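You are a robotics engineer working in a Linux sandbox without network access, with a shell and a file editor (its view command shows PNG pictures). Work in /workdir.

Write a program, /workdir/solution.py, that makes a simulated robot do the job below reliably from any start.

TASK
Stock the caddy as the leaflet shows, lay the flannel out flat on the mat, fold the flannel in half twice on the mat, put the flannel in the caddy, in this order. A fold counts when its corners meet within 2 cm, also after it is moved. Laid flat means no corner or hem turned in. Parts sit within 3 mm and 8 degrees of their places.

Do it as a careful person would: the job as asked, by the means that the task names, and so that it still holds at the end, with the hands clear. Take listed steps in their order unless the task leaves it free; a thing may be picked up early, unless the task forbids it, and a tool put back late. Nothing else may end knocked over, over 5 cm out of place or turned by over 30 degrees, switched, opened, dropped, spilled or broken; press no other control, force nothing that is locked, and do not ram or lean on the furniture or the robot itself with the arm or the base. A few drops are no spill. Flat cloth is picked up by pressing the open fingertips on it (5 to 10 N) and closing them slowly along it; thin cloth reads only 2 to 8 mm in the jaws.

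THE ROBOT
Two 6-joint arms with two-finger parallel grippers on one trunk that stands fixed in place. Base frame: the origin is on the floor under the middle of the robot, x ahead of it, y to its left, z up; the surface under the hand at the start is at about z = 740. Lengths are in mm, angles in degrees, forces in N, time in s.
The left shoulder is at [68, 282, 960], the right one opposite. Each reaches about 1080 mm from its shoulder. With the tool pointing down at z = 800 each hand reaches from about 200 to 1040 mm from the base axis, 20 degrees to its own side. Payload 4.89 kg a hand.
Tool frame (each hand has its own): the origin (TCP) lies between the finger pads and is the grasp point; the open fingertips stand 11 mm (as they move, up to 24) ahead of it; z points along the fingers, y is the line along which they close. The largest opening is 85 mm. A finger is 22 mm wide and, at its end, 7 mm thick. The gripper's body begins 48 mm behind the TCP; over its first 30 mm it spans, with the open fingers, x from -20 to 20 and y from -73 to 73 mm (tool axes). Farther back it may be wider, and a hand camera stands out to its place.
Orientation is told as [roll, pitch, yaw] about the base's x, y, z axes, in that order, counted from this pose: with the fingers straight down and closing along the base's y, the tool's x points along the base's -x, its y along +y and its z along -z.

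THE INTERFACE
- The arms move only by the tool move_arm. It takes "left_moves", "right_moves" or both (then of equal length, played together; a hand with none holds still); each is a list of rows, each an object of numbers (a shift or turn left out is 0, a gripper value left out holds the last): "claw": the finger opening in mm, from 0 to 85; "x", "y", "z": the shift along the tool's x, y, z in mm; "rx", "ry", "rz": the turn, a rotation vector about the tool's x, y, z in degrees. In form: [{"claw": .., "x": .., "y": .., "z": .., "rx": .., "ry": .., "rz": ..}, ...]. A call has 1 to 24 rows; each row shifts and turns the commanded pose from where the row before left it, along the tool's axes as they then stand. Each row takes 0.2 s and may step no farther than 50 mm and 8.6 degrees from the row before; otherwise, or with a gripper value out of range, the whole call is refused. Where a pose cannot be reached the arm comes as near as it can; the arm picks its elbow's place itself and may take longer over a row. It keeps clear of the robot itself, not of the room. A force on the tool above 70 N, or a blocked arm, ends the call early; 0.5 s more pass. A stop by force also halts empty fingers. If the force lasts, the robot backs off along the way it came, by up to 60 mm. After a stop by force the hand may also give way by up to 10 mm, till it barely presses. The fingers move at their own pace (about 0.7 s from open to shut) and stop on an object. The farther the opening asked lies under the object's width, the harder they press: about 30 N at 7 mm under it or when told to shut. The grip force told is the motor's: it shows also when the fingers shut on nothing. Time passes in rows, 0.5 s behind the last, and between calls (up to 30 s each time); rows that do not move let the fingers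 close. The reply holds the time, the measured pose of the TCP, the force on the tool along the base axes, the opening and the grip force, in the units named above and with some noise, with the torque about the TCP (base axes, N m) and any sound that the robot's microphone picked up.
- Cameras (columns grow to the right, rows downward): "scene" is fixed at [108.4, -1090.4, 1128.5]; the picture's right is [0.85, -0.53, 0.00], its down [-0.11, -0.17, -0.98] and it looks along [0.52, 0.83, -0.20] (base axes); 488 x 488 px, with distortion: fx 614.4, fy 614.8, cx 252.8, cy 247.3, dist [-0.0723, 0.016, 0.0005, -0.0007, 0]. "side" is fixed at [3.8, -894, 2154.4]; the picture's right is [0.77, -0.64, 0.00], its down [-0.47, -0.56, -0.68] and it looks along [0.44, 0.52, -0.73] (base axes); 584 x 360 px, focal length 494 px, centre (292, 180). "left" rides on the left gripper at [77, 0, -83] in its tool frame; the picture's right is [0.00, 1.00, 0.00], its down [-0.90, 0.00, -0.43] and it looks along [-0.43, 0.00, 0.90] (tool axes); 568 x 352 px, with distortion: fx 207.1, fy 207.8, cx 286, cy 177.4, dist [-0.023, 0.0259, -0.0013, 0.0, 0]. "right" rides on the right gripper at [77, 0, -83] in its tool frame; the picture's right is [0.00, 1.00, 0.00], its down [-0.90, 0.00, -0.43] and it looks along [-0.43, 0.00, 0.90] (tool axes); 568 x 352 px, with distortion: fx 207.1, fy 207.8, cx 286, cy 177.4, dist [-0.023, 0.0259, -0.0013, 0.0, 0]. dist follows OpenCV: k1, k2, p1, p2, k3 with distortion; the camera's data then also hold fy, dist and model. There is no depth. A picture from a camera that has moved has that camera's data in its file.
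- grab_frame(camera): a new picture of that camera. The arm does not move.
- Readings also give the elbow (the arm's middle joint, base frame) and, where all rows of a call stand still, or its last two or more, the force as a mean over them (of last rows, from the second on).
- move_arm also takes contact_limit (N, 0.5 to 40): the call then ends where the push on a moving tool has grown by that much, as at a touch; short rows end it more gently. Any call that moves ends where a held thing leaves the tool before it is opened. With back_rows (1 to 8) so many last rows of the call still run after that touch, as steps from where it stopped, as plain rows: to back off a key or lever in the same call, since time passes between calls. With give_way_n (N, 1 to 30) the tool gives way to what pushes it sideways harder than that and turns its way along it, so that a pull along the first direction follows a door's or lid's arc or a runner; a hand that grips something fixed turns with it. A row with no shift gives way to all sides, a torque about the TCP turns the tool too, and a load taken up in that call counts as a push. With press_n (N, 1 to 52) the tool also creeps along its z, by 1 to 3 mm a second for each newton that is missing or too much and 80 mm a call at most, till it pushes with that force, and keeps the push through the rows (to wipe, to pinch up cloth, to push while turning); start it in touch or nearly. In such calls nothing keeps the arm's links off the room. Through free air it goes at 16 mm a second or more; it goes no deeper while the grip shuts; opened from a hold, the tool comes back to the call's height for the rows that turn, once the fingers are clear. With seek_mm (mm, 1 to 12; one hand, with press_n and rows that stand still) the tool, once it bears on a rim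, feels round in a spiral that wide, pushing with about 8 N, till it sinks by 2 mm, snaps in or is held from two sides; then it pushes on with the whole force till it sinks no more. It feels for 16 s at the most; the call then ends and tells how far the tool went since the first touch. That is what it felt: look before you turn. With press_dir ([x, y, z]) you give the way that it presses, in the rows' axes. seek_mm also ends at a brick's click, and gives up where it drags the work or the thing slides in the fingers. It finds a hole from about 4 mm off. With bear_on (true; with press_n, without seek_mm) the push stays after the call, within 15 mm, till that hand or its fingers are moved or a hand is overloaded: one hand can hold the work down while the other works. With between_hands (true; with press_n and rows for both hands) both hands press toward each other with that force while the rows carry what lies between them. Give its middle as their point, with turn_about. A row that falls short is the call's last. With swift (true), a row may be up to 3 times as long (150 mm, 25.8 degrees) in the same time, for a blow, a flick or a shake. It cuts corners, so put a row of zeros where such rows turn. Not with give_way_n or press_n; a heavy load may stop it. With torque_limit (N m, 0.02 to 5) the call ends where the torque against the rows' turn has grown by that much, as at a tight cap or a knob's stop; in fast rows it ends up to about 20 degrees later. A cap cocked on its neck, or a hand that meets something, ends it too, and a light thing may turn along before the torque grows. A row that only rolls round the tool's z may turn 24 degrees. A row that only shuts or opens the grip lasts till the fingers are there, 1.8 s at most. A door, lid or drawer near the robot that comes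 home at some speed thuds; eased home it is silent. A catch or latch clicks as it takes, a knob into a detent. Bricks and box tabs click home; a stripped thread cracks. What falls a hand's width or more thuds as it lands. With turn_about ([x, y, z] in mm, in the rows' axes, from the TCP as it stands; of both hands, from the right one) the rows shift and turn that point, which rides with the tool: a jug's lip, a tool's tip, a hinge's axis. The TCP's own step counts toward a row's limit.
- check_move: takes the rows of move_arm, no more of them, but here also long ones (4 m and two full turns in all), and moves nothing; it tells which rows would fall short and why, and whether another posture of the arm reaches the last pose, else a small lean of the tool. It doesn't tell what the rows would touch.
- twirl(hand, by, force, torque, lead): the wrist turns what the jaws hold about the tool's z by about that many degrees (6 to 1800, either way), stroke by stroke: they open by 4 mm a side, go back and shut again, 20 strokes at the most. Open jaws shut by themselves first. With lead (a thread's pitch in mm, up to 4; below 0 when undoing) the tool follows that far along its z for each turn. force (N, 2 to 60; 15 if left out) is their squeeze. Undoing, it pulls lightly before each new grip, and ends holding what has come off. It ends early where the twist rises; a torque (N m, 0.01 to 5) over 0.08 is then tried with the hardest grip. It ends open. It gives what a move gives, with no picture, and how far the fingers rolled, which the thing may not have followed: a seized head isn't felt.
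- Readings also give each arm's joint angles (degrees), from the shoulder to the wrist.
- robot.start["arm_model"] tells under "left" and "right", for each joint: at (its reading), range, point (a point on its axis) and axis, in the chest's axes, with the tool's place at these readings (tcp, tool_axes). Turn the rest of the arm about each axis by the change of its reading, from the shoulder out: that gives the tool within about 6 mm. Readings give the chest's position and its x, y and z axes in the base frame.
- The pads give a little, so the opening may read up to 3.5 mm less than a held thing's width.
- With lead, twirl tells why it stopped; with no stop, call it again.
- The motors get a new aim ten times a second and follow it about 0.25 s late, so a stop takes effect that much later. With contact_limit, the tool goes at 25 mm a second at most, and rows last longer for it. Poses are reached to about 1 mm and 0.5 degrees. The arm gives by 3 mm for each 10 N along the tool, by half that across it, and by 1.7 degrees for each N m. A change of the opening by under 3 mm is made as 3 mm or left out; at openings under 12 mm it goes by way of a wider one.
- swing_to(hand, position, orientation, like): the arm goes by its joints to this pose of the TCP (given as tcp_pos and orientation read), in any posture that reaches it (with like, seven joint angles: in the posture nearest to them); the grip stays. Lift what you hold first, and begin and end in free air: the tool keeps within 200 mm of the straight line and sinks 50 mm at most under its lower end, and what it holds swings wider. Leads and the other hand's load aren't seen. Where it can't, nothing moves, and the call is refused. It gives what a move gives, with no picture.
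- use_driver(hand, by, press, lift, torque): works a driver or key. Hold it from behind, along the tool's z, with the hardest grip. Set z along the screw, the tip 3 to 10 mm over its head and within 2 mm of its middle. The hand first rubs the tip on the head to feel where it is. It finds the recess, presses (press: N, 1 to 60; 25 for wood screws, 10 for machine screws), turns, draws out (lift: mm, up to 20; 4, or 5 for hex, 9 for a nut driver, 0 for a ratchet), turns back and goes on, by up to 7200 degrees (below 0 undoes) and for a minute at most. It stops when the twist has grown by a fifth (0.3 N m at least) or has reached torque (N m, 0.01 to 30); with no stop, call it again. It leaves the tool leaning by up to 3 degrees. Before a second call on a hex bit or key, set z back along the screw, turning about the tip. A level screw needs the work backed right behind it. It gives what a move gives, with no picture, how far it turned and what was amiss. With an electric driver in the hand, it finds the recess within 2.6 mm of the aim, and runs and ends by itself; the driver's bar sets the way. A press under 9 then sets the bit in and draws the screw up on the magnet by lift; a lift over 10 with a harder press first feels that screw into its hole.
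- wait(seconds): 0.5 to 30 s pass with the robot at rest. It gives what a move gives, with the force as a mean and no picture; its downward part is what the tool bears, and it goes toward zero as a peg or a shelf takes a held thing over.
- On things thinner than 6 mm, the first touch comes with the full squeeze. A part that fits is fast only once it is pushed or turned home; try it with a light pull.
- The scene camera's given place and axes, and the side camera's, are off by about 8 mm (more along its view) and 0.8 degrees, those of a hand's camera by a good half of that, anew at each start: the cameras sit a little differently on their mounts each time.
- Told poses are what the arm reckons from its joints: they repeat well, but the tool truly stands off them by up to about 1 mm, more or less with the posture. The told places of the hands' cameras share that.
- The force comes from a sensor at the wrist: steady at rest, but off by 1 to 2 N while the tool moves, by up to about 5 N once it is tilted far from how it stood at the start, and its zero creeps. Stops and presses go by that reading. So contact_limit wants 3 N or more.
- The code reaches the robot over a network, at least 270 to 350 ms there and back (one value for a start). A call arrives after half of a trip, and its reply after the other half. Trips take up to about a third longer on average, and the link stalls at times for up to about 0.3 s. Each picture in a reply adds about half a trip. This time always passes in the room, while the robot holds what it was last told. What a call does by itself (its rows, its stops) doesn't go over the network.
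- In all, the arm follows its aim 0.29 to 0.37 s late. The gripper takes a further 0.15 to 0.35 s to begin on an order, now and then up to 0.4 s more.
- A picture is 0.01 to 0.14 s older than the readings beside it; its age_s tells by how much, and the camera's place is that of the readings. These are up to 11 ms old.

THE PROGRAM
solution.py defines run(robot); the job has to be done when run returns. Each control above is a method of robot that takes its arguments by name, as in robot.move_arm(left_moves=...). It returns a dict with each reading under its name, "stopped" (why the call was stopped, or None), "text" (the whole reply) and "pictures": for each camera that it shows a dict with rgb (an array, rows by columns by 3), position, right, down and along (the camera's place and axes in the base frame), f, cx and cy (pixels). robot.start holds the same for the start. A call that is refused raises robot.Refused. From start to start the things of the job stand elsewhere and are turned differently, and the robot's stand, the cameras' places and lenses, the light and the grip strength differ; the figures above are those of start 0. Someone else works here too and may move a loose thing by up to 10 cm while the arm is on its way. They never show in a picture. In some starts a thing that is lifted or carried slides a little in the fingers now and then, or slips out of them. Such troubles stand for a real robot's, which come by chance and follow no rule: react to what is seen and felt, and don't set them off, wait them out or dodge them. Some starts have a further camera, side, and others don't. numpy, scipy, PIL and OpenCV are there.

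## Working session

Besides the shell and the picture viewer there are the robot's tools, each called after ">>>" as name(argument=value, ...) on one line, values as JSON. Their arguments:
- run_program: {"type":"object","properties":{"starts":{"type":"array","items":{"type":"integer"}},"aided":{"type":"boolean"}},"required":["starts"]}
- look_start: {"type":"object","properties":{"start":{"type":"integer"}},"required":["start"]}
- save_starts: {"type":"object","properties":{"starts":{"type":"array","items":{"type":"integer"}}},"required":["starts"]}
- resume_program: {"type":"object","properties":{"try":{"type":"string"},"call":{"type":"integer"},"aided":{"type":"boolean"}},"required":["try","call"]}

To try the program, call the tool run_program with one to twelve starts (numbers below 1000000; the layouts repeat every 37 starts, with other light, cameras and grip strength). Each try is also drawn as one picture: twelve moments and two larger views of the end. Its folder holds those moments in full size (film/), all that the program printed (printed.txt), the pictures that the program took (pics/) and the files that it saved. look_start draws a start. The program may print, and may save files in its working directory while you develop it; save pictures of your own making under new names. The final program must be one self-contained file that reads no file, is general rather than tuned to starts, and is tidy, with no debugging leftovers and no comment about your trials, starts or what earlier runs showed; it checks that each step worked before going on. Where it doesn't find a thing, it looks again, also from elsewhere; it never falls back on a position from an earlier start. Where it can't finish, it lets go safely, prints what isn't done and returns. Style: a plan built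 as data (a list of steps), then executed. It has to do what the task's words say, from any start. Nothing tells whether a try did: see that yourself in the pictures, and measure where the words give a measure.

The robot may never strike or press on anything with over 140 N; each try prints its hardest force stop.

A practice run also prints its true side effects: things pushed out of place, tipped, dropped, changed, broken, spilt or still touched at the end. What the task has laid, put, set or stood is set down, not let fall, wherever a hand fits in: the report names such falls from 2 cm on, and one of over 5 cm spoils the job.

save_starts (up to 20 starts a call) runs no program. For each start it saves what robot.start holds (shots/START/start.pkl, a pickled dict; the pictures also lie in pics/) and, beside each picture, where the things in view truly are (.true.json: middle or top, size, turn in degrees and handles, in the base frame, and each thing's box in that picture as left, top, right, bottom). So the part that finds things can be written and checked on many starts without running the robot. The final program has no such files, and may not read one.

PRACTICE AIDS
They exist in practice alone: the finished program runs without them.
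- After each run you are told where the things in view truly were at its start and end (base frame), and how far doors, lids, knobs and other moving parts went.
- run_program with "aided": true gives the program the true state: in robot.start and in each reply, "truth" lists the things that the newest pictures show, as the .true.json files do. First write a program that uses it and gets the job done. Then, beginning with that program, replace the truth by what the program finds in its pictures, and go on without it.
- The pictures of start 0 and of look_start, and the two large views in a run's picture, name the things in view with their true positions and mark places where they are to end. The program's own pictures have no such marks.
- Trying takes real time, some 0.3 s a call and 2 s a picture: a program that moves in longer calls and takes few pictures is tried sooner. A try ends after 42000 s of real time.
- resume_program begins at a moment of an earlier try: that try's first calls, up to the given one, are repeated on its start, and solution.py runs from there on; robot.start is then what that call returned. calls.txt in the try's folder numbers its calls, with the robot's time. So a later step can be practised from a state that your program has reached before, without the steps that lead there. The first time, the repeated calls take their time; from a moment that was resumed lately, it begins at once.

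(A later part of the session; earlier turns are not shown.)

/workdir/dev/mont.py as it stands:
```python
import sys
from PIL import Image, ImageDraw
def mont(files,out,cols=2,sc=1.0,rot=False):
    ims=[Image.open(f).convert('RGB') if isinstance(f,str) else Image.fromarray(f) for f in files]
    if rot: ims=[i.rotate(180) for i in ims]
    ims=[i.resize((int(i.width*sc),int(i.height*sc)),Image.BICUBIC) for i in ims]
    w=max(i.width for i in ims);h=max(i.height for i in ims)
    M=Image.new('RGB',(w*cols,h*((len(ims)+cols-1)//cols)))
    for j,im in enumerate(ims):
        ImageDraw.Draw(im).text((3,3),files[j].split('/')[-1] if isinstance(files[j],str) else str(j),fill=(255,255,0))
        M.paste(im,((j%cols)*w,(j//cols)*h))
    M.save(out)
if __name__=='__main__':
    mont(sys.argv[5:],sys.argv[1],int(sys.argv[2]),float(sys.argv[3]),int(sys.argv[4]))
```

```bash
cd /workdir; cat src/a_core.py src/c_see.py src/g_plan.py
```

```text
"""Stock the polishing caddy, then spread the flannel, fold it twice and put it in the caddy.

Lengths are in mm, angles in degrees, places in the base frame. A hand's pose is the vector
[x, y, z, lean_x, lean_y, yaw]: the tool is turned by yaw about the vertical and then leant, so
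that the fingers point toward (lean_x, lean_y) by as many degrees as that vector is long.
"""
import itertools
from contextlib import suppress
from functools import cached_property, lru_cache, partial
from typing import Callable, NamedTuple
import pickle, time  #D

import cv2
import numpy as np
from scipy import ndimage, optimize, spatial
from scipy.spatial.transform import Rotation

HANDS = ("left", "right")
UP = np.array([0.0, 0.0, 1.0])
TOOL_DOWN = np.diag([-1.0, 1.0, -1.0])
PAD_WIDTH = 22.0
_LOG = open("log.txt", "w")  #D
_PICS = []  #D
np.set_printoptions(precision=1, suppress=True, linewidth=200)  #D
def log(*a):  #D
    print(*[round(float(x), 2) if isinstance(x, (float, np.floating)) else x for x in a], file=_LOG); _LOG.flush()  #D


def where():  #D
    import traceback, sys  #D
    log("MISHAP", " < ".join(f"{f.name}:{f.lineno}" for f in traceback.extract_tb(sys.exc_info()[2])))  #D
LIMIT, V = 900, {"aside": -3, "draw": 0}  #D


class Mishap(Exception):
    """A thing is not where it was thought to be; a new look and a new try may help."""


class Failed(Exception):
    """A step could not be done."""


# ---------------------------------------------------------------- geometry

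def heading(angle):
    return np.array([np.cos(np.radians(angle)), np.sin(np.radians(angle))])


def bearing(vector):
    return float(np.degrees(np.arctan2(vector[1], vector[0])))


def wrap(angle, period=360.0):
    return (angle + period / 2) % period - period / 2


def norm(vector):
    return np.linalg.norm(vector, axis=-1)


def unit(vector):
    return np.asarray(vector, float) / max(norm(vector), 1e-9)


def across(vector):
    """The plane vector turned a quarter turn to the left."""
    return np.array([-vector[1], vector[0]])


def at_height(point, z):
    return np.array([point[0], point[1], z], float)


def pose(point, yaw=0.0, lean=(0.0, 0.0)):
    return np.array([*point[:3], *lean, yaw], float)


def shifted(q, offset):
    return q + np.array([*offset, 0.0, 0.0, 0.0])


def at_least(q, z):
    return shifted(q, max(0.0, z - q[2]) * UP)


def lean_matrix(lean):
    return Rotation.from_rotvec([lean[1], -lean[0], 0.0], degrees=True).as_matrix()


def tool_axes(q):
    return lean_matrix(q[3:5]) @ turn_matrix("z", q[5]) @ TOOL_DOWN


def downward(q):
    """The downward direction in the tool's axes."""
    return (-tool_axes(q)[2]).tolist()


def turn_matrix(axis, angle):
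    return Rotation.from_euler(axis, angle, degrees=True).as_matrix()


def frame(point, axes=np.eye(3)):
    return np.block([[axes, np.array(point, float)[:, None]], [np.zeros((1, 3)), np.ones((1, 1))]])


def level_frame(place, z=0.0):
    """The frame at a place [x, y, yaw] of the table."""
    return frame(at_height(place, z), turn_matrix("z", place[2]))


def carried(matrix, points):
    return np.asarray(points, float) @ matrix[:3, :3].T + matrix[:3, 3]


def pose_of(tool):
    """The pose of a hand whose tool has this frame."""
    lean = unit(tool[:2, 2]) * np.degrees(np.arccos(np.clip(-tool[2, 2], -1, 1)))
    return pose(tool[:3, 3], bearing((lean_matrix(lean).T @ tool[:3, :3] @ TOOL_DOWN)[:, 0]), lean)


def tip_ahead(opening):
    """How far the fingertips stand ahead of the TCP; the linkage swings them forward as they shut."""
    return np.sqrt(57.15 ** 2 - (opening / 2 - 5.1) ** 2) - 32.8


# ---------------------------------------------------------------- the arms

SIDE = {"left": 1.0, "right": -1.0}
UPPER_ARM, FOREARM, WRIST_SIDE, WRIST_AHEAD, WRIST_TO_TCP = 425.0, 392.0, 134.0, 100.0, 242.0


def shoulder(hand):
    return np.array([60.0, 420.0 * SIDE[hand], 960.0])


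class Posture:
    """Where the joints of an arm lie for a pose of its hand."""

    def __init__(self, hand, q):
        axes, base, side = tool_axes(q), shoulder(hand), SIDE[hand]
        self.wrist = q[:3] - WRIST_TO_TCP * axes[:, 2]
        flat = (self.wrist - base)[:2]
        self.azimuth = bearing(flat) + side * np.degrees(np.arcsin(min(1.0, WRIST_SIDE / norm(flat))))
        ahead, normal = at_height(heading(self.azimuth), 0), at_height(heading(self.azimuth + 90), 0)
        link = np.cross(axes[:, 2], normal)
        self.regular = norm(link)
        link = unit(link)
        self.inner_wrist = self.wrist - WRIST_AHEAD * link
        self.forearm_end = self.inner_wrist + side * WRIST_SIDE * normal
        out, rise = (self.forearm_end - base) @ ahead, self.forearm_end[2] - base[2]
        span = np.hypot(out, rise)
        self.spare = min(UPPER_ARM + FOREARM - span, span - 200.0)
        cosine = (UPPER_ARM ** 2 + span ** 2 - FOREARM ** 2) / (2 * UPPER_ARM * span)
        lift = np.arctan2(rise, out) + np.arccos(np.clip(cosine, -1, 1))
        self.elbow = base + UPPER_ARM * (np.cos(lift) * ahead + np.sin(lift) * UP)
        self.roll = np.degrees(np.arctan2(np.cross(-link, axes[:, 0]) @ axes[:, 2], -link @ axes[:, 0]))
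        self.roll += 360 * np.round((self.azimuth - q[5] - self.roll) / 360)

    def underside(self):
        """Points under the wrist's joints."""
        disc = np.insert(45 * heading(np.arange(0, 360, 45)).T, 2, -62, axis=1)
        return np.vstack([joint + disc for joint in (self.wrist, self.inner_wrist, self.forearm_end)])

    def fine(self, spare=10.0):
        return self.spare >= spare and abs(self.roll) <= 170 and self.regular > 0.3


def leant_to_reach(hand, point, yaw, ahead=0.0, lean=(0.0, 0.0), toward=None):
    """The pose with this point so far ahead of the TCP, and with this lean.

    Where the arm needs that, it leans farther: away from the shoulder, or else along the bearing toward."""
    way = heading(bearing(point - shoulder(hand)) if toward is None else toward)
    for extra in np.arange(0.0, 70.0 - norm(lean), 2.0):
        q = pose(point, yaw, lean + extra * way)
        q = shifted(q, -ahead * tool_axes(q)[:, 2])
        if Posture(hand, q).spare >= 10:
            break
    return q


# ---------------------------------------------------------------- pictures

class View:
    """A picture of a hand's camera, with the camera's frame and lens and with the frame and opening of the hand."""

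    def __init__(self, data, hand, tool, opening):
        self.rgb, self.hand, self.tool, self.opening = data["rgb"].astype(np.float32), hand, tool, opening
        self.told = frame(data["position"], Rotation.from_matrix(np.column_stack([data["right"], data["down"], data["along"]])).as_matrix())
        self.lens = np.array([[data["f"], 0, data["cx"]], [0, data.get("fy", data["f"]), data["cy"]], [0, 0, 1]], float)
        self.dist = np.array(data.get("dist", np.zeros(5)), float)
        self.mount(np.zeros(6))

    @cached_property
    def tones(self):
        """For each pixel: log red over green, log blue over green, and log green."""
        red, green, blue = np.moveaxis(np.log(cv2.GaussianBlur(self.rgb, (0, 0), 0.6) + 2), -1, 0)
        return np.stack([red - green, blue - green, green], -1)

    def mount(self, error):
        """Correct the told place by the shift and the turn with which the camera sits on its mount."""
        self.position = carried(self.told, error[:3])
        self.axes = self.told[:3, :3] @ Rotation.from_rotvec(error[3:], degrees=True).as_matrix()

    def shows(self, points):
        """Which of the points lie within the picture and not behind the fingers."""
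        pixels = self.project(points)
        inside = (pixels > 4).all(-1) & (pixels < np.array(self.rgb.shape[1::-1]) - 5).all(-1)
        eye, ray = (self.position - self.tool[:3, 3]) @ self.tool[:3, :3], (np.asarray(points, float) - self.position) @ self.tool[:3, :3]
        _, y, z = np.moveaxis(eye + ray * (eye[0] - PAD_WIDTH / 2) / np.maximum(-ray[..., :1], 1e-6), -1, 0)
        behind = tip_ahead(self.opening) + 4 - z
        between = (np.abs(y) < 0.85 * self.opening / 2 - 3) & (z > -35)
        return inside & ((behind < 0) | between | (np.abs(y) > self.opening / 2 + 14 + behind))

    def project(self, points):
        """Pixels of the points; far outside the picture for those that the camera cannot see."""
        local = (np.asarray(points, float) - self.position) @ self.axes
        depth = np.maximum(local[..., 2], 1e-3)
        x, y = local[..., 0] / depth, local[..., 1] / depth
        r2 = np.minimum(x * x + y * y, 4.0)
        k1, k2, p1, p2, k3 = self.dist
        gain = 1 + r2 * (k1 + r2 * (k2 + r2 * k3))
        u = x * gain + 2 * p1 * x * y + p2 * (r2 + 2 * x * x)
        v = y * gain + p1 * (r2 + 2 * y * y) + 2 * p2 * x * y
        pixels = np.stack([u, v], -1) * self.lens.diagonal()[:2] + self.lens[:2, 2]
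        return np.where(r2[..., None] < 4.0, pixels, -1000.0)

    def rays(self, pixels):
        pixels = np.asarray(pixels, float)
        ideal = cv2.undistortPoints(pixels.reshape(-1, 1, 2), self.lens, self.dist).reshape(-1, 2)
        rays = np.column_stack([ideal, np.ones(len(ideal))]) @ self.axes.T
        return (rays / norm(rays)[:, None]).reshape(*pixels.shape[:-1], 3)

    def on_plane(self, pixels, point, normal=UP):
        rays = self.rays(pixels)
        return self.position + rays * (((point - self.position) @ normal) / (rays @ normal))[..., None]

    def sample(self, image, points, outside=0.0):
        """The image's values at the pixels where a two-dimensional array of points appears."""
        pixels = self.project(points).astype(np.float32)
        return cv2.remap(image.astype(np.float32), pixels[..., 0], pixels[..., 1], cv2.INTER_LINEAR,
                         borderMode=cv2.BORDER_CONSTANT, borderValue=(outside,) * 3)

    def edge_strength(self, lines):
        """How fast the colour changes along these lines of pixels; changes of shade count less."""
        slope = slopes(self.rgb, lines)
        return norm(slope - 0.6 * slope.mean(axis=-1, keepdims=True))


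def slopes(image, lines):
    return ndimage.gaussian_filter1d(cv2.remap(image, lines[..., 0], lines[..., 1], cv2.INTER_CUBIC), 1.5, axis=1, order=1, mode="nearest")


def triangulate(eyes, points):
    """The place where the lines from the eyes through the points meet, and the widest miss."""
    rejections = [np.eye(3) - np.outer(d, d) for d in (unit(point - eye) for eye, point in zip(eyes, points))]
    place = np.linalg.solve(sum(rejections), sum(r @ eye for r, eye in zip(rejections, eyes)))
    return place, max(norm(r @ (place - eye)) for r, eye in zip(rejections, eyes))


# ---------------------------------------------------------------- the robot

class Rig:
    """The robot, driven by poses in the base frame."""

    def __init__(self, robot):
        self.robot = robot
        self.reading = robot.start
        self.aim = {hand: self.pose(hand) for hand in HANDS}
        self.mounts = {hand: np.zeros(6) for hand in HANDS}
        self.eyes = {}

    def tool(self, hand):
        axes = Rotation.from_euler("xyz", self.reading[hand + "_orientation"], degrees=True).as_matrix() @ TOOL_DOWN
        return frame(self.reading[hand + "_tcp_pos"], axes)

    def pose(self, hand, tool=None):
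        q = pose_of(self.tool(hand) if tool is None else tool)
        roll = -SIDE[hand] * self.reading[hand + "_joint angles"][6]
        q[5] += 360 * np.round((Posture(hand, q).roll - roll) / 360)
        return q

    def opening(self, hand):
        return self.reading[hand + "_opening"]

    def force(self, hand):
        return np.array(self.reading[hand + "_ft_force"], float)

    def send(self, rows, **options):
        """One call of move_arm; returns why it was stopped, or None."""
        t0 = time.time()  #D
        self.reading = self.robot.move_arm(**{hand + "_moves": moves for hand, moves in rows.items()}, **options)
        log("   t", self.reading["t"], "w", round(time.time() - t0), "n", len(list(rows.values())[0]), options or "", (self.reading["stopped"] or "")[:150], *[f"{h[0].upper()} {self.pose(h)} F{self.force(h)} o{self.opening(h)} g{self.reading[h + '_grasp_force']}" for h in rows])  #D
        return self.reading["stopped"]

    def move(self, paths, step=45.0, turn=8.4, claw=None, **options):
        """Lead the hands together through their lists of poses; returns why they were stopped, or None."""
        paths = {hand: np.vstack([self.aim[hand], path]) for hand, path in paths.items()}
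        legs = np.array([np.diff(path, axis=0) for path in paths.values()])
        turn /= 1 + max(norm(path[:, 3:5]).max() for path in paths.values()) / 200
        counts = np.maximum(norm(legs[..., :3]) / step, norm(legs[..., 3:]) / turn).max(axis=0)
        counts = np.maximum(np.ceil(counts - 1e-6), 1).astype(int)
        marks = np.concatenate([[0]] + [leg + np.arange(1, n + 1) / n for leg, n in enumerate(counts)])
        poses = {hand: np.column_stack([np.interp(marks, np.arange(len(path)), column) for column in path.T]) for hand, path in paths.items()}
        for batch in np.array_split(np.arange(1, len(marks)), np.ceil((len(marks) - 1) / 24)):
            rows = {hand: [row_between(way[k - 1], way[k]) for k in batch] for hand, way in poses.items()}
            for hand in set(rows) & set(claw or ()):
                rows[hand][0]["claw"] = float(claw[hand])
            stopped = self.send(rows, **options)
            misses = {hand: self.pose(hand) - way[batch[-1]] for hand, way in poses.items()}
            for hand, miss in misses.items():
                astray = stopped or norm(miss[:3]) > 5 or norm(miss[3:]) > 2
                if astray and not stopped: log("   ASTRAY", hand, miss, [l[:200] for l in self.reading["text"].split("\n") if ":" not in l[:25]][:1])  #D
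                self.aim[hand] = poses[hand][batch[-1]] + (miss if astray or "press_n" in options else 0)
            if stopped or max(norm(miss[:3]) for miss in misses.values()) > 15:
                return stopped or "fell short"
        return None

    def grip(self, openings, **options):
        """Take the jaws through their lists of openings while the arms stand still."""
        stopped = self.send({hand: [{"claw": float(w)} for w in widths] for hand, widths in openings.items()}, **options)
        if stopped or options:
            self.aim.update({hand: self.pose(hand) for hand in openings})
        return stopped

    def look(self, camera):
        reply = self.robot.grab_frame(camera=camera)
        hand = camera if camera in HANDS else "left"
        view = View(reply["pictures"][camera], hand, self.tool(hand), self.opening(hand))
        view.mount(self.mounts.get(camera, np.zeros(6)))
        if camera in self.eyes:
            view.tool = view.told @ np.linalg.inv(self.eyes[hand])
            self.aim[hand] = self.pose(hand, view.tool)
        view.index = len(_PICS); _PICS.append(dict(reply["pictures"][camera], cam=camera, mount=self.mounts.get(camera), tool=view.tool, truth=reply.get("truth"), reading={k: v for k, v in self.reading.items() if k.startswith(HANDS) or k == "t"}))  #D
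        fl = [t for t in reply.get("truth") or [] if t["name"] == "flannel"]  #D
        log("   pic", view.index, camera, *([np.array(fl[0]["own_corners"]).astype(int).tolist(), fl[0]["top_z"], fl[0]["lies_open"]] if fl else []))  #D
        return view


def row_between(a, b):
    axes = tool_axes(a)
    turn = Rotation.from_matrix(axes.T @ tool_axes(b)).as_rotvec(degrees=True)
    return dict(zip(("x", "y", "z", "rx", "ry", "rz"), map(float, [*axes.T @ (b - a)[:3], *turn])))


# ---------------------------------------------------------------- seeing the flannel

CLOTH, LAYER = 310.0, 3.0


def cloth_mask(view, shine):
    """The pixels that show the flannel: those that are plainly yellow, and the warm ones within so many pixels of them."""
    rgb = cv2.GaussianBlur(view.rgb, (0, 0), 0.7) + 4
    logs = np.log(rgb)
    rgb /= np.exp(np.median((logs - logs[..., 1:2])[np.ptp(logs, axis=-1) < 0.3], axis=0))
    red, green, blue = np.moveaxis(np.log(rgb), -1, 0)
    amount = (rgb[..., 0] + rgb[..., 1]) / 2 - rgb[..., 2]
    yellow = ndimage.binary_opening(((green - blue) - 0.6 * np.abs(red - green) > 0.32) & (amount > 12))
    warm = (green - blue > np.maximum(0.18, red - green + 0.03)) & (red - blue > 0.25) & (amount > 10)
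    mask = ndimage.binary_dilation(yellow, iterations=shine, mask=warm)
    inner = ndimage.binary_erosion(mask, iterations=2)
    return inner | (mask & (amount > 0.45 * ndimage.maximum_filter(amount, 5)))


def outline_in(view, ground, middle, half, shine=8):
    """The flannel's outline round the middle, as plane points in the frame of the ground."""
    points = grid(middle, (half, half), 1.0, LAYER)
    patch = ndimage.binary_opening(view.sample(cloth_mask(view, shine), carried(ground, points)) > 0.5)
    contours = cv2.findContours(patch.astype(np.uint8), cv2.RETR_EXTERNAL, cv2.CHAIN_APPROX_NONE)[0]
    best = max(contours, key=cv2.contourArea, default=None)
    if best is None or cv2.contourArea(best) < 600:
        raise Mishap
    return points[best[:, 0, 1], best[:, 0, 0], :2]


def extreme(points, angle, band=1.5):
    reach = points @ heading(angle)
    return points[reach > reach.max() - band].mean(axis=0)


def coverage(outline):
    """The share of the open flannel's area that this outline holds."""
    return cv2.contourArea(outline.astype(np.float32)) / CLOTH ** 2


class Tip(NamedTuple):
    """A point of the flannel's outline, and the direction from there into the cloth."""
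    point: np.ndarray
    inward: float

    def inside(self, depth):
        return self.point + depth * heading(self.inward)

    def offsets(self, outline, reach):
        """How far inward and how far aside the outline's points within reach lie."""
        near = outline[norm(outline - self.point) < reach] - self.point
        if len(near) < 20:
            raise Mishap
        return near @ heading(self.inward), near @ heading(self.inward + 90)

    def refound(self, outline):
        """The same tip on this outline."""
        depth, aside = self.offsets(outline, 45.0)
        rank = depth + 0.25 * np.abs(aside)
        best = rank < rank.min() + 1.5
        return self._replace(point=self.inside(depth[best].mean()) + aside[best].mean() * heading(self.inward + 90))

    def squared(self, outline):
        """The point in which the two edges beside this square corner meet, also if the corner is turned in."""
        point, sides = self.refound(outline).point, (self.inward - 45, self.inward + 45)
        for along, inward in (sides, sides[::-1]):
            point = point + np.median(Tip(point + 35 * heading(along), inward).offsets(outline, 25.0)[0]) * heading(inward)
        return point


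def tip_at(outline, point):
    """The tip at this point of the outline; it points along the middle between its two sides."""
    near = outline[norm(outline - point) < 45] - point
    return Tip(point, bearing((near / np.maximum(norm(near), 10)[:, None]).sum(axis=0)))


def corner_toward(outline, angle):
    """The square corner of the outline that points along this bearing."""
    return Tip(extreme(outline, angle), angle + 180).squared(outline)


def ends_of(outline):
    """The right and the left end of the outline's near side."""
    return np.array([corner_toward(outline, angle) for angle in (225, 135)])


def corners_of(outline):
    """The corners of an outline that lies about square: near right, far right, far left, near left."""
    return np.array([extreme(outline, angle) for angle in (225, 315, 45, 135)])


def square_of(outline):
    """The same corners, as the points in which the lines along the four sides meet."""
    corners, lines = corners_of(outline), []
    for start, end in zip(corners, np.roll(corners, -1, axis=0)):
        share, aside = (outline - start) @ unit(end - start) / max(norm(end - start), 1.0), (outline - start) @ across(unit(end - start))
        side = outline[(np.abs(share - 0.5) < 0.35) & (np.abs(aside) < 40)]
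        if len(side) < 20:
            raise Mishap
        dx, dy, x, y = cv2.fitLine(side.astype(np.float32), cv2.DIST_HUBER, 0, 0.01, 0.01).ravel()
        lines.append([dy, -dx, dy * x - dx * y])
    return np.array([np.linalg.lstsq(pair[:, :2], pair[:, 2], rcond=None)[0] for pair in np.stack([np.roll(lines, 1, axis=0), lines], 1).astype(float)])


def sides_of(corners):
    return norm(np.roll(corners, -1, axis=0) - corners)


def misfit(outline, corners):
    """How far the sides between the corners are from the outline, for 30 points on each side."""
    sides = np.linspace(corners, np.roll(corners, -1, axis=0), 30, axis=1)
    return spatial.cKDTree(outline).query(sides)[0]


# ---------------------------------------------------------------- the job

ROUNDS = 4


class Step(NamedTuple):
    """What a step is for, the action that does and checks it, and the step to go back to if it goes wrong."""
    text: str
    action: Callable
    back_to: str = ""


def plan_for(stocker, folder):
    spread = "lay the flannel out flat"
    return [Step("find the mat, the caddy and the parts", stocker.survey),
            *[Step(f"seat {name}", partial(stocker.try_to_stock, index)) for index, name in enumerate(SEAT_NAMES)],
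            Step("seat the parts that had to wait", stocker.stock_the_rest),
            Step(spread, folder.spread),
            Step("fold the flannel in half", folder.fold_once, spread),
            Step("fold the flannel in half again", folder.fold_again, spread),
            Step("see where the caddy stands", stocker.revisit),
            Step("put the flannel in the caddy", folder.stow, spread),
            Step("take the hands clear", partial(let_go_safely, stocker.rig))]


def let_go_safely(rig):
    """Set down whatever a hand still holds, open the hands and take them out of the way."""
    for hand in HANDS:
        if rig.reading[hand + "_grasp_force"] > 5 and rig.opening(hand) > 0.45:
            rig.move({hand: [shifted(rig.aim[hand], (TABLE + 20 - rig.aim[hand][2]) * UP)]}, contact_limit=5.0)
            rig.grip({hand: [min(rig.opening(hand) + 12, 85)]})
    rig.move({hand: [at_least(rig.aim[hand], 930), PARKED[hand]] for hand in HANDS})


def run(robot):
    rig, bench = Rig(robot), Bench()
    folder = Folder(rig, bench)
    plan = plan_for(Stocker(rig, bench), folder)
    texts, index, rounds = [step.text for step in plan], 0, 1
    try:
        while index < len(plan):
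            try:
                log("STEP", texts[index], rig.reading["t"])  #D
                plan[index].action()
                index += 1
            except Mishap:
                where()  #D
                rig.look("scene")  #D
                rounds += 1
                if rounds > ROUNDS or not plan[index].back_to:
                    folder.put_down()
                    raise Failed("it went wrong at every try") from None
                index = texts.index(plan[index].back_to)
    except (Failed, robot.Refused) as error:
        print(f"Stopped: {error}. Not done: {'; '.join(texts[index:-1])}.")
        log("FAILED", error)  #D
        let_go_safely(rig)
    finally:  #D
        pickle.dump(_PICS, open("pics.pkl", "wb"))  #D
```

```bash
cd /workdir; cat src/e_stock.py; cat dev/ls.py dev/lp.py dev/pq.py dev/full.sh; ls runs | tail -8; ls runs/050* | head -40
```

```text
# ---------------------------------------------------------------- planning grasps

JAW_PLAY, RELEASE_PLAY = 12.0, 4.0
TILTS = (0, 8, 16, 24, 32, 45, 58, 90)
REGRASP_SPOT = (-50.0, 0.0)


class Hold(NamedTuple):
    """How a hand holds a part: the tool's frame in the part's frame, and the width between the pads."""
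    hand: str
    grip: np.ndarray
    width: float

    def pose(self, part_frame):
        return pose_of(part_frame @ self.grip)


class Goal(NamedTuple):
    """Where a part is to be set down: a spot of the caddy, the level of its foot, its stance and the rim it has to pass."""
    spot: tuple
    level: float
    stance: int
    rim: float

    def place(self, bench):
        return bench.in_caddy(self.spot) + [0, 0, -90 * (self.stance > 0)]


@lru_cache
def hand_points(width, play):
    """Points on the outside of the gripper and its camera, in the tool's frame."""
    tip, inner = tip_ahead(width), (width + play) / 2
    profile = ((0, 7, 11), (6, 10, 7), (11, 13.5, 7), (20, 7, 11), (25, 13.5, 7), (38, 15, 14), (48, 22, 14))
    points = [(x, y, tip - back) for back, thick, half in profile for x in (-half, 0, half) for y in (inner, inner + thick)]
    points += [(x, y, z) for x in (-20, 0, 20) for y in np.linspace(0, 52 + inner / 2, 6) for z in (-48, -78)]
    points += [(x, y, -110) for x, y in 45 * heading(np.arange(0, 181, 30)).T]
    points += [(84 + x, y, -90 + z) for x, z in 26 * heading(np.arange(0, 360, 45)).T for y in (0, 20)]
    return np.vstack([points, np.array(points) * [1, -1, 1]])


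def clearance(points, blocks):
    return min([points[:, 2].min() - TABLE] + [np.maximum(block.gap(points), points[:, 2] - block.top).min() for block in blocks])


def grips(kind):
    """The ways to grip a part, apart from its symmetry: merit, the tool's frame in the part's, width."""
    for tilt, sign, side in itertools.product(TILTS, (1, -1), range(2 - kind.round)):
        for depth in ((19.0, 14.0, 9.0) if tilt < 90 else (kind.size[2] / 2,)) * (tilt > 0 or sign > 0):
            axes, width = turn_matrix("z", 90 * side) @ lean_matrix((sign * tilt, 0)) @ TOOL_DOWN, kind.size[1 - side]
            past_axis = 6.0 * (kind.round or tilt == 90) * at_height(axes[:2, 2], 0)
            tips = (kind.size[2] / 2 - depth) * UP + past_axis
            yield 0.6 * min(depth, 19), frame(tips - tip_ahead(width) * axes[:, 2], axes), width


def symmetries(kind):
    """The turns after which a part looks the same, but for the pot's label."""
    flips = (0,) if kind is POT else (0, 180)
    spins = np.arange(0, 360, 10 if kind.round else 180)
    return [frame(np.zeros(3), turn_matrix("z", spin) @ turn_matrix("x", flip)) for flip in flips for spin in spins]


def pose_merit(hand, tool, width, play, blocks):
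    """How good it is to have the tool there; minus infinity if it cannot be."""
    if abs(tool[2, 1]) > 0.05 or tool[2, 2] > -0.5:
        return -np.inf
    q = pose_of(tool)
    postures = [Posture(hand, shifted(q, rise * UP)) for rise in (0, 100)]
    if abs(q[5]) > 135 or postures[0].wrist[0] > 950 or not all(posture.fine(12) for posture in postures):
        return -np.inf
    room, tilt = clearance(np.vstack([carried(tool, hand_points(width, play)), postures[0].underside()]), blocks), norm(q[3:5])
    if room < -1.5:
        return -np.inf
    return 3 * min(room, 6) + 0.2 * min(room, 20) - 15 * (room < 0) - abs(q[5]) / 45 - 0.1 * tilt - (tilt / 18) ** 2


def plan_carry(bench, part, goal):
    """The best hold that suits both the part's place and the goal, and the part's frame at the goal in the caddy's frame."""
    blocks = bench.blocks(part) + [Block(bench.caddy, CADDY_SIZE, TRAY_FLOOR), Block(bench.mat, MAT_SIZE, MAT_TOP)]
    end, turns = part.kind.frame(goal.place(bench), goal.level, goal.stance), symmetries(part.kind)
    label_turned = (1 - np.eye(len(turns))) * 12 * (part.kind is POT and part.stance == 0)
    best = (-np.inf, None)
    for (bonus, grip, width), hand in itertools.product(grips(part.kind), HANDS[::-1]):
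        puts = [bonus + pose_merit(hand, end @ turn @ grip, width, RELEASE_PLAY, blocks) for turn in turns]
        if max(puts) + 22 > best[0]:
            merits = np.add.outer([pose_merit(hand, part.frame @ turn @ grip, width, JAW_PLAY, blocks) for turn in turns], puts) - label_turned
            if merits.max() > best[0]:
                pick, put = (turns[k] for k in np.unravel_index(merits.argmax(), merits.shape))
                best = (merits.max(), (Hold(hand, pick @ grip, width), np.linalg.inv(level_frame(bench.caddy)) @ end @ put @ pick.T))
    return best[1]


def plan_route(bench, part):
    """The next goal of a part, with its plan: the seat, or else the tray, from where a new hold brings it further."""
    goals = [Goal(part.seat, part.kind.seat_level, 0, PIN_TOP if part.kind is DRUM else RACK_TOP),
             Goal(REGRASP_SPOT, TRAY_FLOOR, 0, TRAY_FLOOR)]
    if part.stance:
        goals.append(Goal(REGRASP_SPOT, TRAY_FLOOR, part.stance, TRAY_FLOOR))
    for goal in goals:
        plan = plan_carry(bench, part, goal)
        if plan:
            return goal, *plan
    raise Failed(f"no hold brings the {part.kind.name} to its seat")


def cruise_height(bench, part, hold, start, end):
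    """The least height of the TCP at which hand and part pass clear of everything between the two poses."""
    points = np.vstack([hand_points(hold.width, 0.0), carried(np.linalg.inv(hold.grip), part.kind.shape()[:, :3])])
    way = [start + share * (end - start) for share in np.linspace(0, 1, 25)]
    swept, blocks = np.vstack([at_height(q, 0) + points @ tool_axes(q).T for q in way]), bench.blocks(part)
    tops = np.max([np.where(block.gap(swept) < 12, block.top, TRAY_FLOOR) for block in blocks], axis=0)
    return max((tops - swept[:, 2]).max() + 12, end[2])


# ---------------------------------------------------------------- stocking

PARKED = {"left": pose((640, 480, 1000)), "right": pose((640, -420, 1000))}
SURVEY_MIDDLES = {"left": (730.0, 250.0), "right": (730.0, -170.0)}
SURVEY_STATIONS = (((0, 0, 1000), 0, (0, 0)), ((20, -90, 960), 55, (0, 18)), ((110, -30, 940), 100, (8, 0)), ((-70, 0, 930), 0, (32, 0)),
                   ((20, 90, 960), -55, (0, -18)), ((110, 30, 940), -100, (8, 0)), ((60, 0, 960), 0, (-15, 0)))
PART_RANGE = ((830.0, -150.0), (290.0, 480.0))
SAFE_FOOT = TABLE + 85
PECKS = ((0, 0), (2.4, 0), (-2.4, 0), (0, 2), (0, -2), (0, 0), (4.8, 0), (-4.8, 0))
SEAT_NAMES = ("the first stick", "the second stick", "the third stick", "the first drum", "the second drum", "the pot")
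RING = np.vstack([1.1 * heading(np.arange(0, 361, 45)).T, (0, 0)])


class Stocker:
    """Finds the things on the table and puts the parts into the caddy."""

    def __init__(self, rig, bench):
        self.rig, self.bench = rig, bench

    def tour(self, offset=(0.0, 0.0)):
        """Pictures of the table from all round."""
        views = []
        self.rig.move({hand: [at_least(self.rig.aim[hand], 930)] for hand in HANDS}, claw=dict.fromkeys(HANDS, 85))
        for point, yaw, lean in SURVEY_STATIONS:
            self.rig.move({hand: [pose(at_height(np.add(SURVEY_MIDDLES[hand], offset), 0) + point, yaw, lean)] for hand in HANDS})
            views += [self.rig.look(hand) for hand in HANDS]
        return views

    def survey(self):
        """Calibrate the cameras, and find mat, caddy and parts."""
        rig, bench = self.rig, self.bench
        for offset in ((0, 0), (-40, 70), (-40, -70)):
            views = self.tour(offset)
            fingers = [FingerView([view for view in views if view.hand == hand]) for hand in HANDS]
            places = [footprint(views, size) for size in (MAT_SIZE, CADDY_SIZE)]
            found = all(place is not None for place in places) and calibrate(views, fingers, *places)
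            if found:
                rig.mounts, bench.mat, bench.caddy = found
                rig.eyes = {view.hand: view.told for view in fingers}
                for view in views:
                    view.mount(rig.mounts[view.hand])
                bench.learn_table(views)
                bench.read_rack(views)
                for part in bench.parts:
                    bench.search(part, views, *PART_RANGE)
                return
        raise Failed("the mat and the caddy were not found")

    def make_room(self, hand):
        """Park the other hand."""
        other = HANDS[1 - HANDS.index(hand)]
        if norm(self.rig.aim[other] - PARKED[other]) > 10:
            self.rig.move({other: [at_least(self.rig.aim[other], 930), PARKED[other]]})

    def look_round(self, spot):
        """Three pictures of a spot of the table, from different sides."""
        hand, views = "right" if spot[1] < 60 else "left", []
        self.make_room(hand)
        for yaw in (-60.0, 0.0, 60.0):
            q = leant_to_reach(hand, at_height(spot[:2] - 50 * heading(yaw), 920), yaw)
            self.rig.move({hand: [at_least(self.rig.aim[hand], 900), q]}, claw={hand: 85})
            views.append(self.rig.look(hand))
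        return views

    def find_caddy(self, views):
        """Bring the caddy's place up to date, also if it has been moved."""
        bench = self.bench
        if not bench.refit_caddy(views, bench.part_blocks(None)):
            views = self.tour()
            place = footprint(views, CADDY_SIZE)
            if place is None or not bench.refit_caddy(views, [], place):
                raise Failed("the caddy was not found")

    def find_part(self, part):
        """Look for a part that is not where it was: first round that place, then all over the table."""
        last, part.place, part.seated = part.place, None, False
        if last is not None and self.bench.search(part, self.look_round(last), last, (170, 170)):
            return
        views = self.tour()
        self.find_caddy(views)
        if not self.bench.search(part, views, *PART_RANGE):
            raise Failed(f"the {part.kind.name} was not found")

    def holds(self, hold):
        return -4.5 < self.rig.opening(hold.hand) - hold.width < 2.5

    def release(self, hand, opening):
        self.rig.grip({hand: [opening]})
        self.rig.move({hand: [shifted(self.rig.aim[hand], 12 * UP), at_least(self.rig.aim[hand], 870)]})

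    def pick(self, part, hold):
        """Take the part; returns the hold as the camera measures it."""
        rig, bench, hand, views = self.rig, self.bench, hold.hand, []
        self.make_room(hand)
        for rise, least in ((95, 880), (42, 838)):
            seen, over = part.place, at_least(shifted(hold.pose(part.frame), rise * UP), least)
            rig.move({hand: [over] if views else [at_least(rig.aim[hand], least), over]}, claw={hand: 85})
            views.append(rig.look(hand))
            if not bench.refit(part, views) or norm(part.place[:2] - seen[:2]) > 8:
                raise Mishap
        q = hold.pose(part.frame)
        rig.grip({hand: [hold.width + JAW_PLAY]})
        rig.move({hand: [shifted(q, min(27.0, part.block.top - part.level) * UP)]})
        blocked = rig.move({hand: [q]}, contact_limit=5.0)
        if not blocked:
            rig.grip({hand: [0]})
        if blocked or not self.holds(hold):
            self.release(hand, hold.width + JAW_PLAY)
            raise Mishap
        miss = np.linalg.inv(part.frame @ hold.grip) @ rig.tool(hand)
        rig.look(hand)  #D
        log("   miss", miss[:3, 3].round(2).tolist(), np.degrees(miss[0, 2]))  #D
        return hold._replace(grip=hold.grip @ frame(miss[:3, 3] * [1, 0, 1], turn_matrix("y", np.degrees(miss[0, 2]))))

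    def carry(self, part, hold, path, **options):
        """Move the held part, and make sure that it is still there."""
        self.rig.move({hold.hand: path}, **options)
        if not self.holds(hold):
            part.place = self.rig.aim[hold.hand][:3].copy()
            self.release(hold.hand, hold.width + JAW_PLAY)
            raise Mishap

    def put_back(self, part, hold):
        """Set the held part down where it came from."""
        home = hold.pose(part.frame)
        height = home[2] + SAFE_FOOT - part.level
        self.carry(part, hold, [at_least(self.rig.aim[hold.hand], height), at_least(home, height), shifted(home, 15 * UP)])
        self.carry(part, hold, [shifted(home, -3 * UP)], contact_limit=4.0)
        self.release(hold.hand, hold.width + JAW_PLAY)

    def put(self, part, hold, goal, end):
        """Carry the held part to the goal, where its frame in the caddy's is to be end, and set it down."""
        rig, bench, hand = self.rig, self.bench, hold.hand

        def aim(rise, ahead=0.0, aside=0.0):
            q = hold.pose(level_frame(bench.caddy) @ end)
            return shifted(q, at_height(ahead * heading(q[5]) + aside * heading(q[5] + 90), rise))

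        def sees_caddy(near=None):
            view = rig.look(hand)
            blocks = bench.part_blocks(part) + [part.kind.block_round(view.tool @ np.linalg.inv(hold.grip))]
            return bench.refit_caddy([view], blocks, near=near)

        def short():
            return rig.pose(hand)[2] - aim(0)[2]

        entry = goal.rim - goal.level + 9
        height = cruise_height(bench, part, hold, rig.aim[hand], aim(entry))
        self.carry(part, hold, [at_least(rig.aim[hand], height), at_least(aim(0), height)], step=40)
        if not sees_caddy():
            log("CADDY LOST")  #D
            self.put_back(part, hold)
            self.find_caddy(self.tour())
            raise Mishap
        self.carry(part, hold, [at_least(aim(0), height), aim(entry)], step=30)
        for count, offset in enumerate(PECKS):
            if count % 5 == 0:
                sees_caddy(goal.spot)
            over = aim(max(entry, short()), *offset)
            self.carry(part, hold, [over, aim(-3, *offset)], contact_limit=4.0)
            log("SHORT", short(), offset, rig.force(hand), rig.reading[hand + "_wrist_torque"])  #D
            if short() > 10:
                self.carry(part, hold, [aim(short(), *spot) for spot in RING + offset], press_n=5.0, press_dir=downward(over))
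                log("SHORT ring", short())  #D
            if 2 < short() < 17:
                self.carry(part, hold, [aim(-3, *offset)], contact_limit=8.0)
                log("SHORT+", short())  #D
            if short() < 10:
                break
            self.carry(part, hold, [shifted(rig.aim[hand], 5 * UP)])
        else:
            self.put_back(part, hold)
            raise Mishap
        rig.look(hand)  #D
        self.release(hand, hold.width + RELEASE_PLAY)
        part.place, part.level, part.stance, part.seated = goal.place(bench), goal.level, goal.stance, goal.spot == part.seat
        rig.grip({hand: [85]})
        if not self.rests(part, [rig.look(hand)]) and not self.rests(part, self.look_round(part.place)):
            log("NOT SEEN")  #D
            raise Mishap

    def rests(self, part, views):
        """Whether the pictures show the part where it was set down."""
        bench = self.bench
        bench.refit_caddy(views, bench.part_blocks(None))
        quality, place, _ = bench.match(part, views, part.place, part.stance)
        log("check", quality, (place - part.place)[:2])  #D
        return quality > 0.55 and norm((place - part.place)[:2]) < (3 if part.seated else 8)

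    def stock(self, part, attempts):
        """Seat one part."""
        lost = part.place is None
        for _ in range(attempts):
            if lost:
                self.find_part(part)
            goal, hold, end = plan_route(self.bench, part)
            log("STOCK", part.kind.name, part.place, part.stance, goal, hold.hand, hold.pose(part.frame), hold.pose(level_frame(self.bench.caddy) @ end))  #D
            try:
                self.put(part, self.pick(part, hold), goal, end)
                lost = False
            except Mishap:
                where()  #D
                lost = True
            if part.seated:
                return
        raise Failed(f"the {part.kind.name} could not be seated")

    def try_to_stock(self, index):
        """Seat this part; if that fails it waits until the others are out of its way."""
        with suppress(Failed):
            self.stock(self.bench.parts[index], 6)

    def stock_the_rest(self):
        for part in self.bench.parts:
            if not part.seated:
                self.find_part(part)
                self.stock(part, 6)

    def revisit(self):
        self.find_caddy(self.look_round(self.bench.caddy))
# spreading story: one line per decision, with the true corners at that overview
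import sys,re,numpy as np
for run in sys.argv[1:]:
    L=open(f'/workdir/runs/{run}/log.txt').read().split('\n'); cal=[l for l in L if l.startswith('calibration')][-1]; mat=np.array(eval(cal[cal.index('['):]))[12:14]-[188,198]
    print('==',run); on=False; acts=[]; t=0; c=None
    def flush():
        if acts: print('        ',' '.join(acts)); acts.clear()
    for l in L:
        if l.startswith('   t '): t=float(l.split()[1]); continue
        if l.startswith('STEP lay'): on=True
        if not on: continue
        if l.startswith('   pic') and '[[' in l:
            c=np.array(eval(l[l.index('[['):l.index(']]')+2]),float)-[*mat,742]; op=l.split()[-1]; pic=l.split()[1]; continue
        w=l.split(' ')[0]
        if w in('HEM','FLAT?','FOLDED'):
            if w=='HEM' and last=='FLAT?': last=w; continue
            flush(); d=c[[((c-c.mean(0))[:,:2]@v).argmax() for v in ([-1,-1],[1,-1],[1,1],[-1,1])]] if float(op)>0.6 else c
            print('%4d p%-3s'%(t,pic),' '.join('%4d,%4d,%3d|'%tuple(x) for x in d),op,re.sub(r' +',' ',re.sub(r'\[\[.*','',l))[:75])
        elif w=='LAY': acts.append(l.split()[1])
        elif w=='HOLDS': acts.append('h'+re.sub(r' +',',',re.sub(r'\[.*','',l[6:]).strip()).replace('faces,','F').replace('left,','L').replace('right,','R'))
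        elif w=='MISHAP': acts.append('!'+'<'.join(x.split(':')[0] for x in l[7:].split(' < ')[1:]))
        elif w in('LOST','IRON','SHORT','FETCH'): acts.append(w)
        elif w=='TAIL': acts.append('T%d'%float(l.split()[-1]))
        elif w=='STEP': acts.append('['+l[5:9]+']')
        if w: last=w
    flush()
# compact log with corners in mat coordinates: lp.py RUN [from-pic]
import sys,numpy as np
L=open(f'/workdir/runs/{sys.argv[1]}/log.txt').read().split('\n'); cal=[l for l in L if l.startswith('calibration')][-1]; mat=np.array(eval(cal[cal.index('['):]))[12:14]-[188,198]
on=len(sys.argv)<3; last=None
for l in L:
    if l.startswith('   pic'):
        on=on or int(l.split()[1])>=int(sys.argv[2])
        if len(sys.argv)>3 and int(l.split()[1])>int(sys.argv[3]): break
        if on and '[[' in l:
            c=np.array(eval(l[l.index('[['):l.index(']]')+2]),float)-[*mat,742]
            if last is None or np.abs(c-last).max()>1.5: print(' p%s%s'%(l.split()[1],l.split()[2][0]),' '.join('%4d,%4d,%3d|'%tuple(x) for x in c),l[l.index(']]')+2:])
            last=c
    elif on and l and not l.startswith(('   t ','OVERVIEW','calib')): print(l.replace('np.float64','')[:130])
# usage: pq.py out-cols scale crop run:idx,idx run:idx ...   (crop: c = centre crop, f = full)
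import sys,pickle
sys.path.insert(0,'/workdir/dev')
from mont import mont
import numpy as np
from PIL import Image, ImageDraw
cols,sc,crop=int(sys.argv[1]),float(sys.argv[2]),sys.argv[3]
ims=[]
for a in sys.argv[4:]:
    run,idx=a.split(':')
    P=pickle.load(open(f'/workdir/runs/{run}/pics.pkl','rb'))
    I=[]
    for t in idx.split(','):
        if '-' in t[1:]: x,y=t.split('-'); I+=list(range(int(x),int(y)+1))
        else: I.append(int(t))
    for i in I:
        if i>=len(P): continue
        im=Image.fromarray(P[i]['rgb'])
        if P[i]['cam'] in('left','right'):
            im=im.rotate(180)
            if crop=='c': im=im.crop((142,50,422,270))
        elif crop=='c': im=im.crop((130,120,410,340))
        else: im=im.crop((0,60,488,412))
        ImageDraw.Draw(im).text((3,im.size[1]-12),f"{run[8:]} {i} {P[i]['cam']}",fill=(255,60,60))
        ims.append(np.array(im))
mont(ims,'/workdir/v/a.png',cols,sc)
#!/bin/bash
/workdir/dev/build.sh src/a_core.py src/b_fit.py src/d_bench.py src/c_see.py src/e_stock.py src/f_fold.py src/g_plan.py
050_start19
050_start2
050_start21
050_start22
050_start24
050_start25
050_start6
050_start7
runs/050_start1:
calls.txt
film.png
log.txt
printed.txt
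solution.py

runs/050_start11:
calls.txt
film.png
log.txt
printed.txt
solution.py

runs/050_start14:
calls.txt
film.png
log.txt
printed.txt
solution.py

runs/050_start16:
calls.txt
film.png
log.txt
printed.txt
solution.py

runs/050_start19:
calls.txt
film.png
log.txt
printed.txt
solution.py

runs/050_start2:
calls.txt
film.png
log.txt
printed.txt
```

```bash
cd /workdir; python dev/ls.py 050_start1 050_start6 050_start14 050_start24 050_start25
```

```text
== 050_start1
         [lay ]
 329 p71   207, 329, 21|  181, 237,  1|  174, 104,  1|  260, 235,  1| 0.18 HEM 204.22 0.18 21.45
         hL4.3 T323 hL2.5 T392 hR3.1 triangle hL2.8 edge
 495 p80    17, 302,  5|   83, 138,  2|  244,  32, 10|  248, 323,  4| 0.55 HEM 226.22 0.56 4.16
         hR2.5 hL2.5 edge
 541 p83   204, 248,  4|  243, 100,  7|   42,  77,  1|   55, 263, 10| 0.57 HEM 243.5 0.59 4.09
         hR2.8 hL2.8 edge
 594 p86    60, 253,  6|   71,  34,  2|  218,  12, 20|  222, 266,  2| 0.55 HEM 254.9 0.57 8.0
         hL2.5 T378 hL2.5 T380 hL0.0 hL2.5 T396 hL2.5 T406 hR1.9 triangle hL3.7 edge
 826 p100   25,  29,  5|  257,  29, 20|  238, 306, 12|   53, 343,  1| 0.66 HEM 312.41 0.68 9.29
         hF1.6,9.6 hF1.6,8.4 hF1.6,8.1 !fling<take_by_faces
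== 050_start6
         [lay ]
 251 p56   212, 259, 11|  185, 160,  1|  182,  28,  1|  249, 169,  2| 0.18 HEM 207.31 0.19 23.65
         hL3.2 T347 hL3.7 T424 hR2.3 triangle hL4.8 edge
 409 p65    72,  40, 14|  229,  44, 18|  226, 290,  6|   36, 326,  1| 0.62 HEM 289.95 0.65 12.08
         hF2.1,2.1 fling
 484 p73    19,  39, 15|  329,  43,  1|  323, 349,  1|    6, 348,  1| 1.0 FLAT? 1.03 [313.3 306.2 317.5 319.5] 8.21 [2.8 0.6 8.2 4.1]
         [fold] hF2.1,1.6
 560 p84   266,  49, 16|  -39,  57,-11|  -35,  53,-14|  268,  55,  1| 0.5 FOLDED [312.8 160.3 315.4 159.7] [8. 5.6 5.1 8. ] 
         [fold] hF3.2,10.8
 603 p92   101,  42, 11|  102,  52, 25|   93,  50, 26|  106,  48,  1| 0.26 FOLDED [162.9 164.1 160.2 160.9] [11.5 11.5 5.6 2.3] 
         [see ] [put ] hF9.2,9.9
 676 p104  228,-167,  9|  235,-144, 22|  193,-219, 16|  186,-210,  5| 0.29 FOLDED [182.9 196.1 173.6 146.6] [26.9 26.9 19.6 3.3] 
         !stow<check_folds [lay ]
 689 p106  228,-167,  9|  235,-144, 22|  193,-219, 16|  186,-210,  5| 0.29 HEM 170.2 0.39 13.27
         FETCH hL6.4 !open_up
 730 p107   57,  25,  1|   61,   7,  9|   45,  46,  1|  112,  82,  6| 0.18 HEM 139.44 0.19 29.71
         hL4.8 T318 hL2.3 T383 hL2.1 T401 hR2.3 triangle hL2.3 edge
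== 050_start14
         [lay ]
 261 p56   218, 330, 21|  154, 275,  1|   70, 155,  1|  210, 232,  1| 0.19 HEM 180.33 0.2 23.93
         hL3.7 T309 hL3.3 T370 hL3.0 T384 hR3.7 triangle hL0.4 hL3.0 edge
 478 p68    43,  16,  1|  267,  33, 26|  248, 312,  7|   29, 326,  7| 0.68 HEM 307.61 0.7 6.18
         hF1.9,8.9 hF1.9,8.5 hF1.9,8.9 !fling<take_by_faces
 624 p81   -35,  24,-20|  194,  33,  7|  171, 313,  7|  -47, 330, -3| 0.69 HEM 307.46 0.71 10.15
         hF1.9,8.1 hF1.9,1.9 fling
 701 p90    14,  48,  1|  321,  25,  7|  322, 337,  3|   11, 352,  5| 0.99 FLAT? 1.03 [312.8 313.2 319.2 316.6] 10.71 [10.7 2.7 8.7 1.2]
         IRON
 711 p91   -18,  44, -1|  251, -16,  6|  288, 295,  3|  -23, 318,  3| 0.93 FLAT? 0.97 [292.4 320.8 319.6 294.7] 15.01 [11.6 0.4 15. 2.5]
         hR2.2 hL3.0 edge
 762 p94    56,   0,  2|  244,  29, 11|  214, 321, 11|   49, 308,  9| 0.75 HEM 304.79 0.78 3.2
         hF1.9,1.9 fling
 826 p101    4,  32,  1|  297,  48, 14|  327, 343,  3|   13, 347,  8| 0.99 FLAT? 1.03 [318. 312.8 314.4 317.3] 17.48 [ 1.6 17.5 1.5 1.8]
         IRON
 835 p102   60,  -8,  2|  345,  20, 17|  354, 320,  3|   41, 307,  8| 0.96 FLAT? 1.0 [309. 303.5 315.1 317.7] 13.03 [ 2.6 12.1 1.4 4.1]
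         hF1.9,1.9 fling
 912 p110    8,  34,  2|  316,  40, 18|  327, 350,  2|   13, 348,  8| 1.0 FLAT? 1.04 [318.1 315.1 314. 316.4] 4.75 [1.1 4.7 0.4 2.5]
         [fold] hF1.9,1.9 !fold_once [lay ]
== 050_start24
         [lay ]
 357 p84   263, 245, 13|  221, 165,  1|  199,  26,  1|  289, 148,  1| 0.18 HEM 205.53 0.2 24.01
         hL4.5 T361 hL3.2 T374 hL3.5 T390 hR2.6 triangle hL3.5 edge
 563 p95    45,  23,  1|  236,  32, 11|  241, 327, 11|   24, 324,  4| 0.68 HEM 299.12 0.7 5.58
         hF2.6,9.0 hF1.9,2.6 fling
 655 p105   20,  51,  1|  321,  28,  6|  328, 338,  1|   14, 351,  3| 0.99 FLAT? 1.03 [312.8 312.9 319.7 315.3] 10.67 [10.7 0.6 4. 3.7]
         IRON
 664 p106  -18,  48,  5|  253, -13,  4|  293, 299,  1|  -20, 315, -1| 0.93 FLAT? 0.97 [292. 318.5 318.6 295. ] 13.02 [13. 2.8 10.4 4.2]
         hR2.6 hL1.9 edge
 717 p109  108, -27,  0|  210,  19, 13|  231, 326,  2|   57, 278, 14| 0.65 HEM 325.63 0.69 5.08
         !take_near_hem<take<pinch_up
 737 p112  108, -27,  0|  210,  19, 13|  231, 326,  2|   57, 278, 14| 0.65 HEM 320.08 0.69 4.11
         hL3.5 T389 hL0.0 hL1.9 T353 hL3.5 T362 hL1.9 SHORT !open_up<take_diagonal<draw_out<carry<go
 892 p121   56, 108,  1|  230, 216, 19|   58,  82,  2|  -43, 127,  3| 0.36 HEM 18.26 0.38 5.64
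         hL2.6 T329 hL2.9 T382 hL1.6 T385 hR0.0 hR3.5 triangle hL1.9 edge
== 050_start25
         [lay ]
 229 p56   243, 311, 12|  177, 240,  1|  128, 134,  3|  233, 201,  1| 0.17 HEM 168.1 0.17 23.67
         hL2.7 T314 hL2.0 T382 hL4.1 T351 hL4.1 T358 hL2.7 T378 hR3.2 triangle hL2.4 edge
 498 p71    71,   5,  5|  244,  33,  1|  251, 340,  5|   24, 312, 10| 0.67 HEM 308.95 0.69 3.61
         hF2.0,1.5 fling
 567 p79    19,  34,  2|  331,  42,  1|  328, 354,  3|   12, 351,  9| 1.0 FLAT? 1.03 [316.2 312. 316.1 315.5] 7.01 [1.3 7. 1.8 0.8]
         [fold] hF0.0,1.5 !fold_once<take_by_faces<near_ends<ends_of<corner_toward<squared<offsets [lay ]
 657 p89   -43,   2, -7|  234,  24,  1|  246, 333,  3|  -46, 313,-39| 0.89 FLAT? 0.9 [286.1 293.1 285. 321. ] 13.34 [4.7 5.8 8.6 3.1]
         hF2.4,1.5 fling
 750 p99     6,  40,  2|  320,  62,  1|  298, 374,  3|   -6, 346,  3| 0.97 FLAT? 1.01 [324.3 315.1 291.7 315.6] 7.65 [6.7 7.6 2.2 4. ]
         hR2.4 hL2.7 edge
 803 p102   29,  53,  9|  235,  40,  3|  229, 340,  5|   56, 361,  4| 0.77 HEM 308.69 0.8 6.29
         !fling<take_by_faces<overhang<near_ends<ends_of<corner_toward<squared<offsets
 845 p106  -53,  75, -5|  143,  43,  3|  127, 342,  3|  -45, 339, -1| 0.66 HEM 279.89 0.68 36.2
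         hR2.4 hL2.0 edge
```

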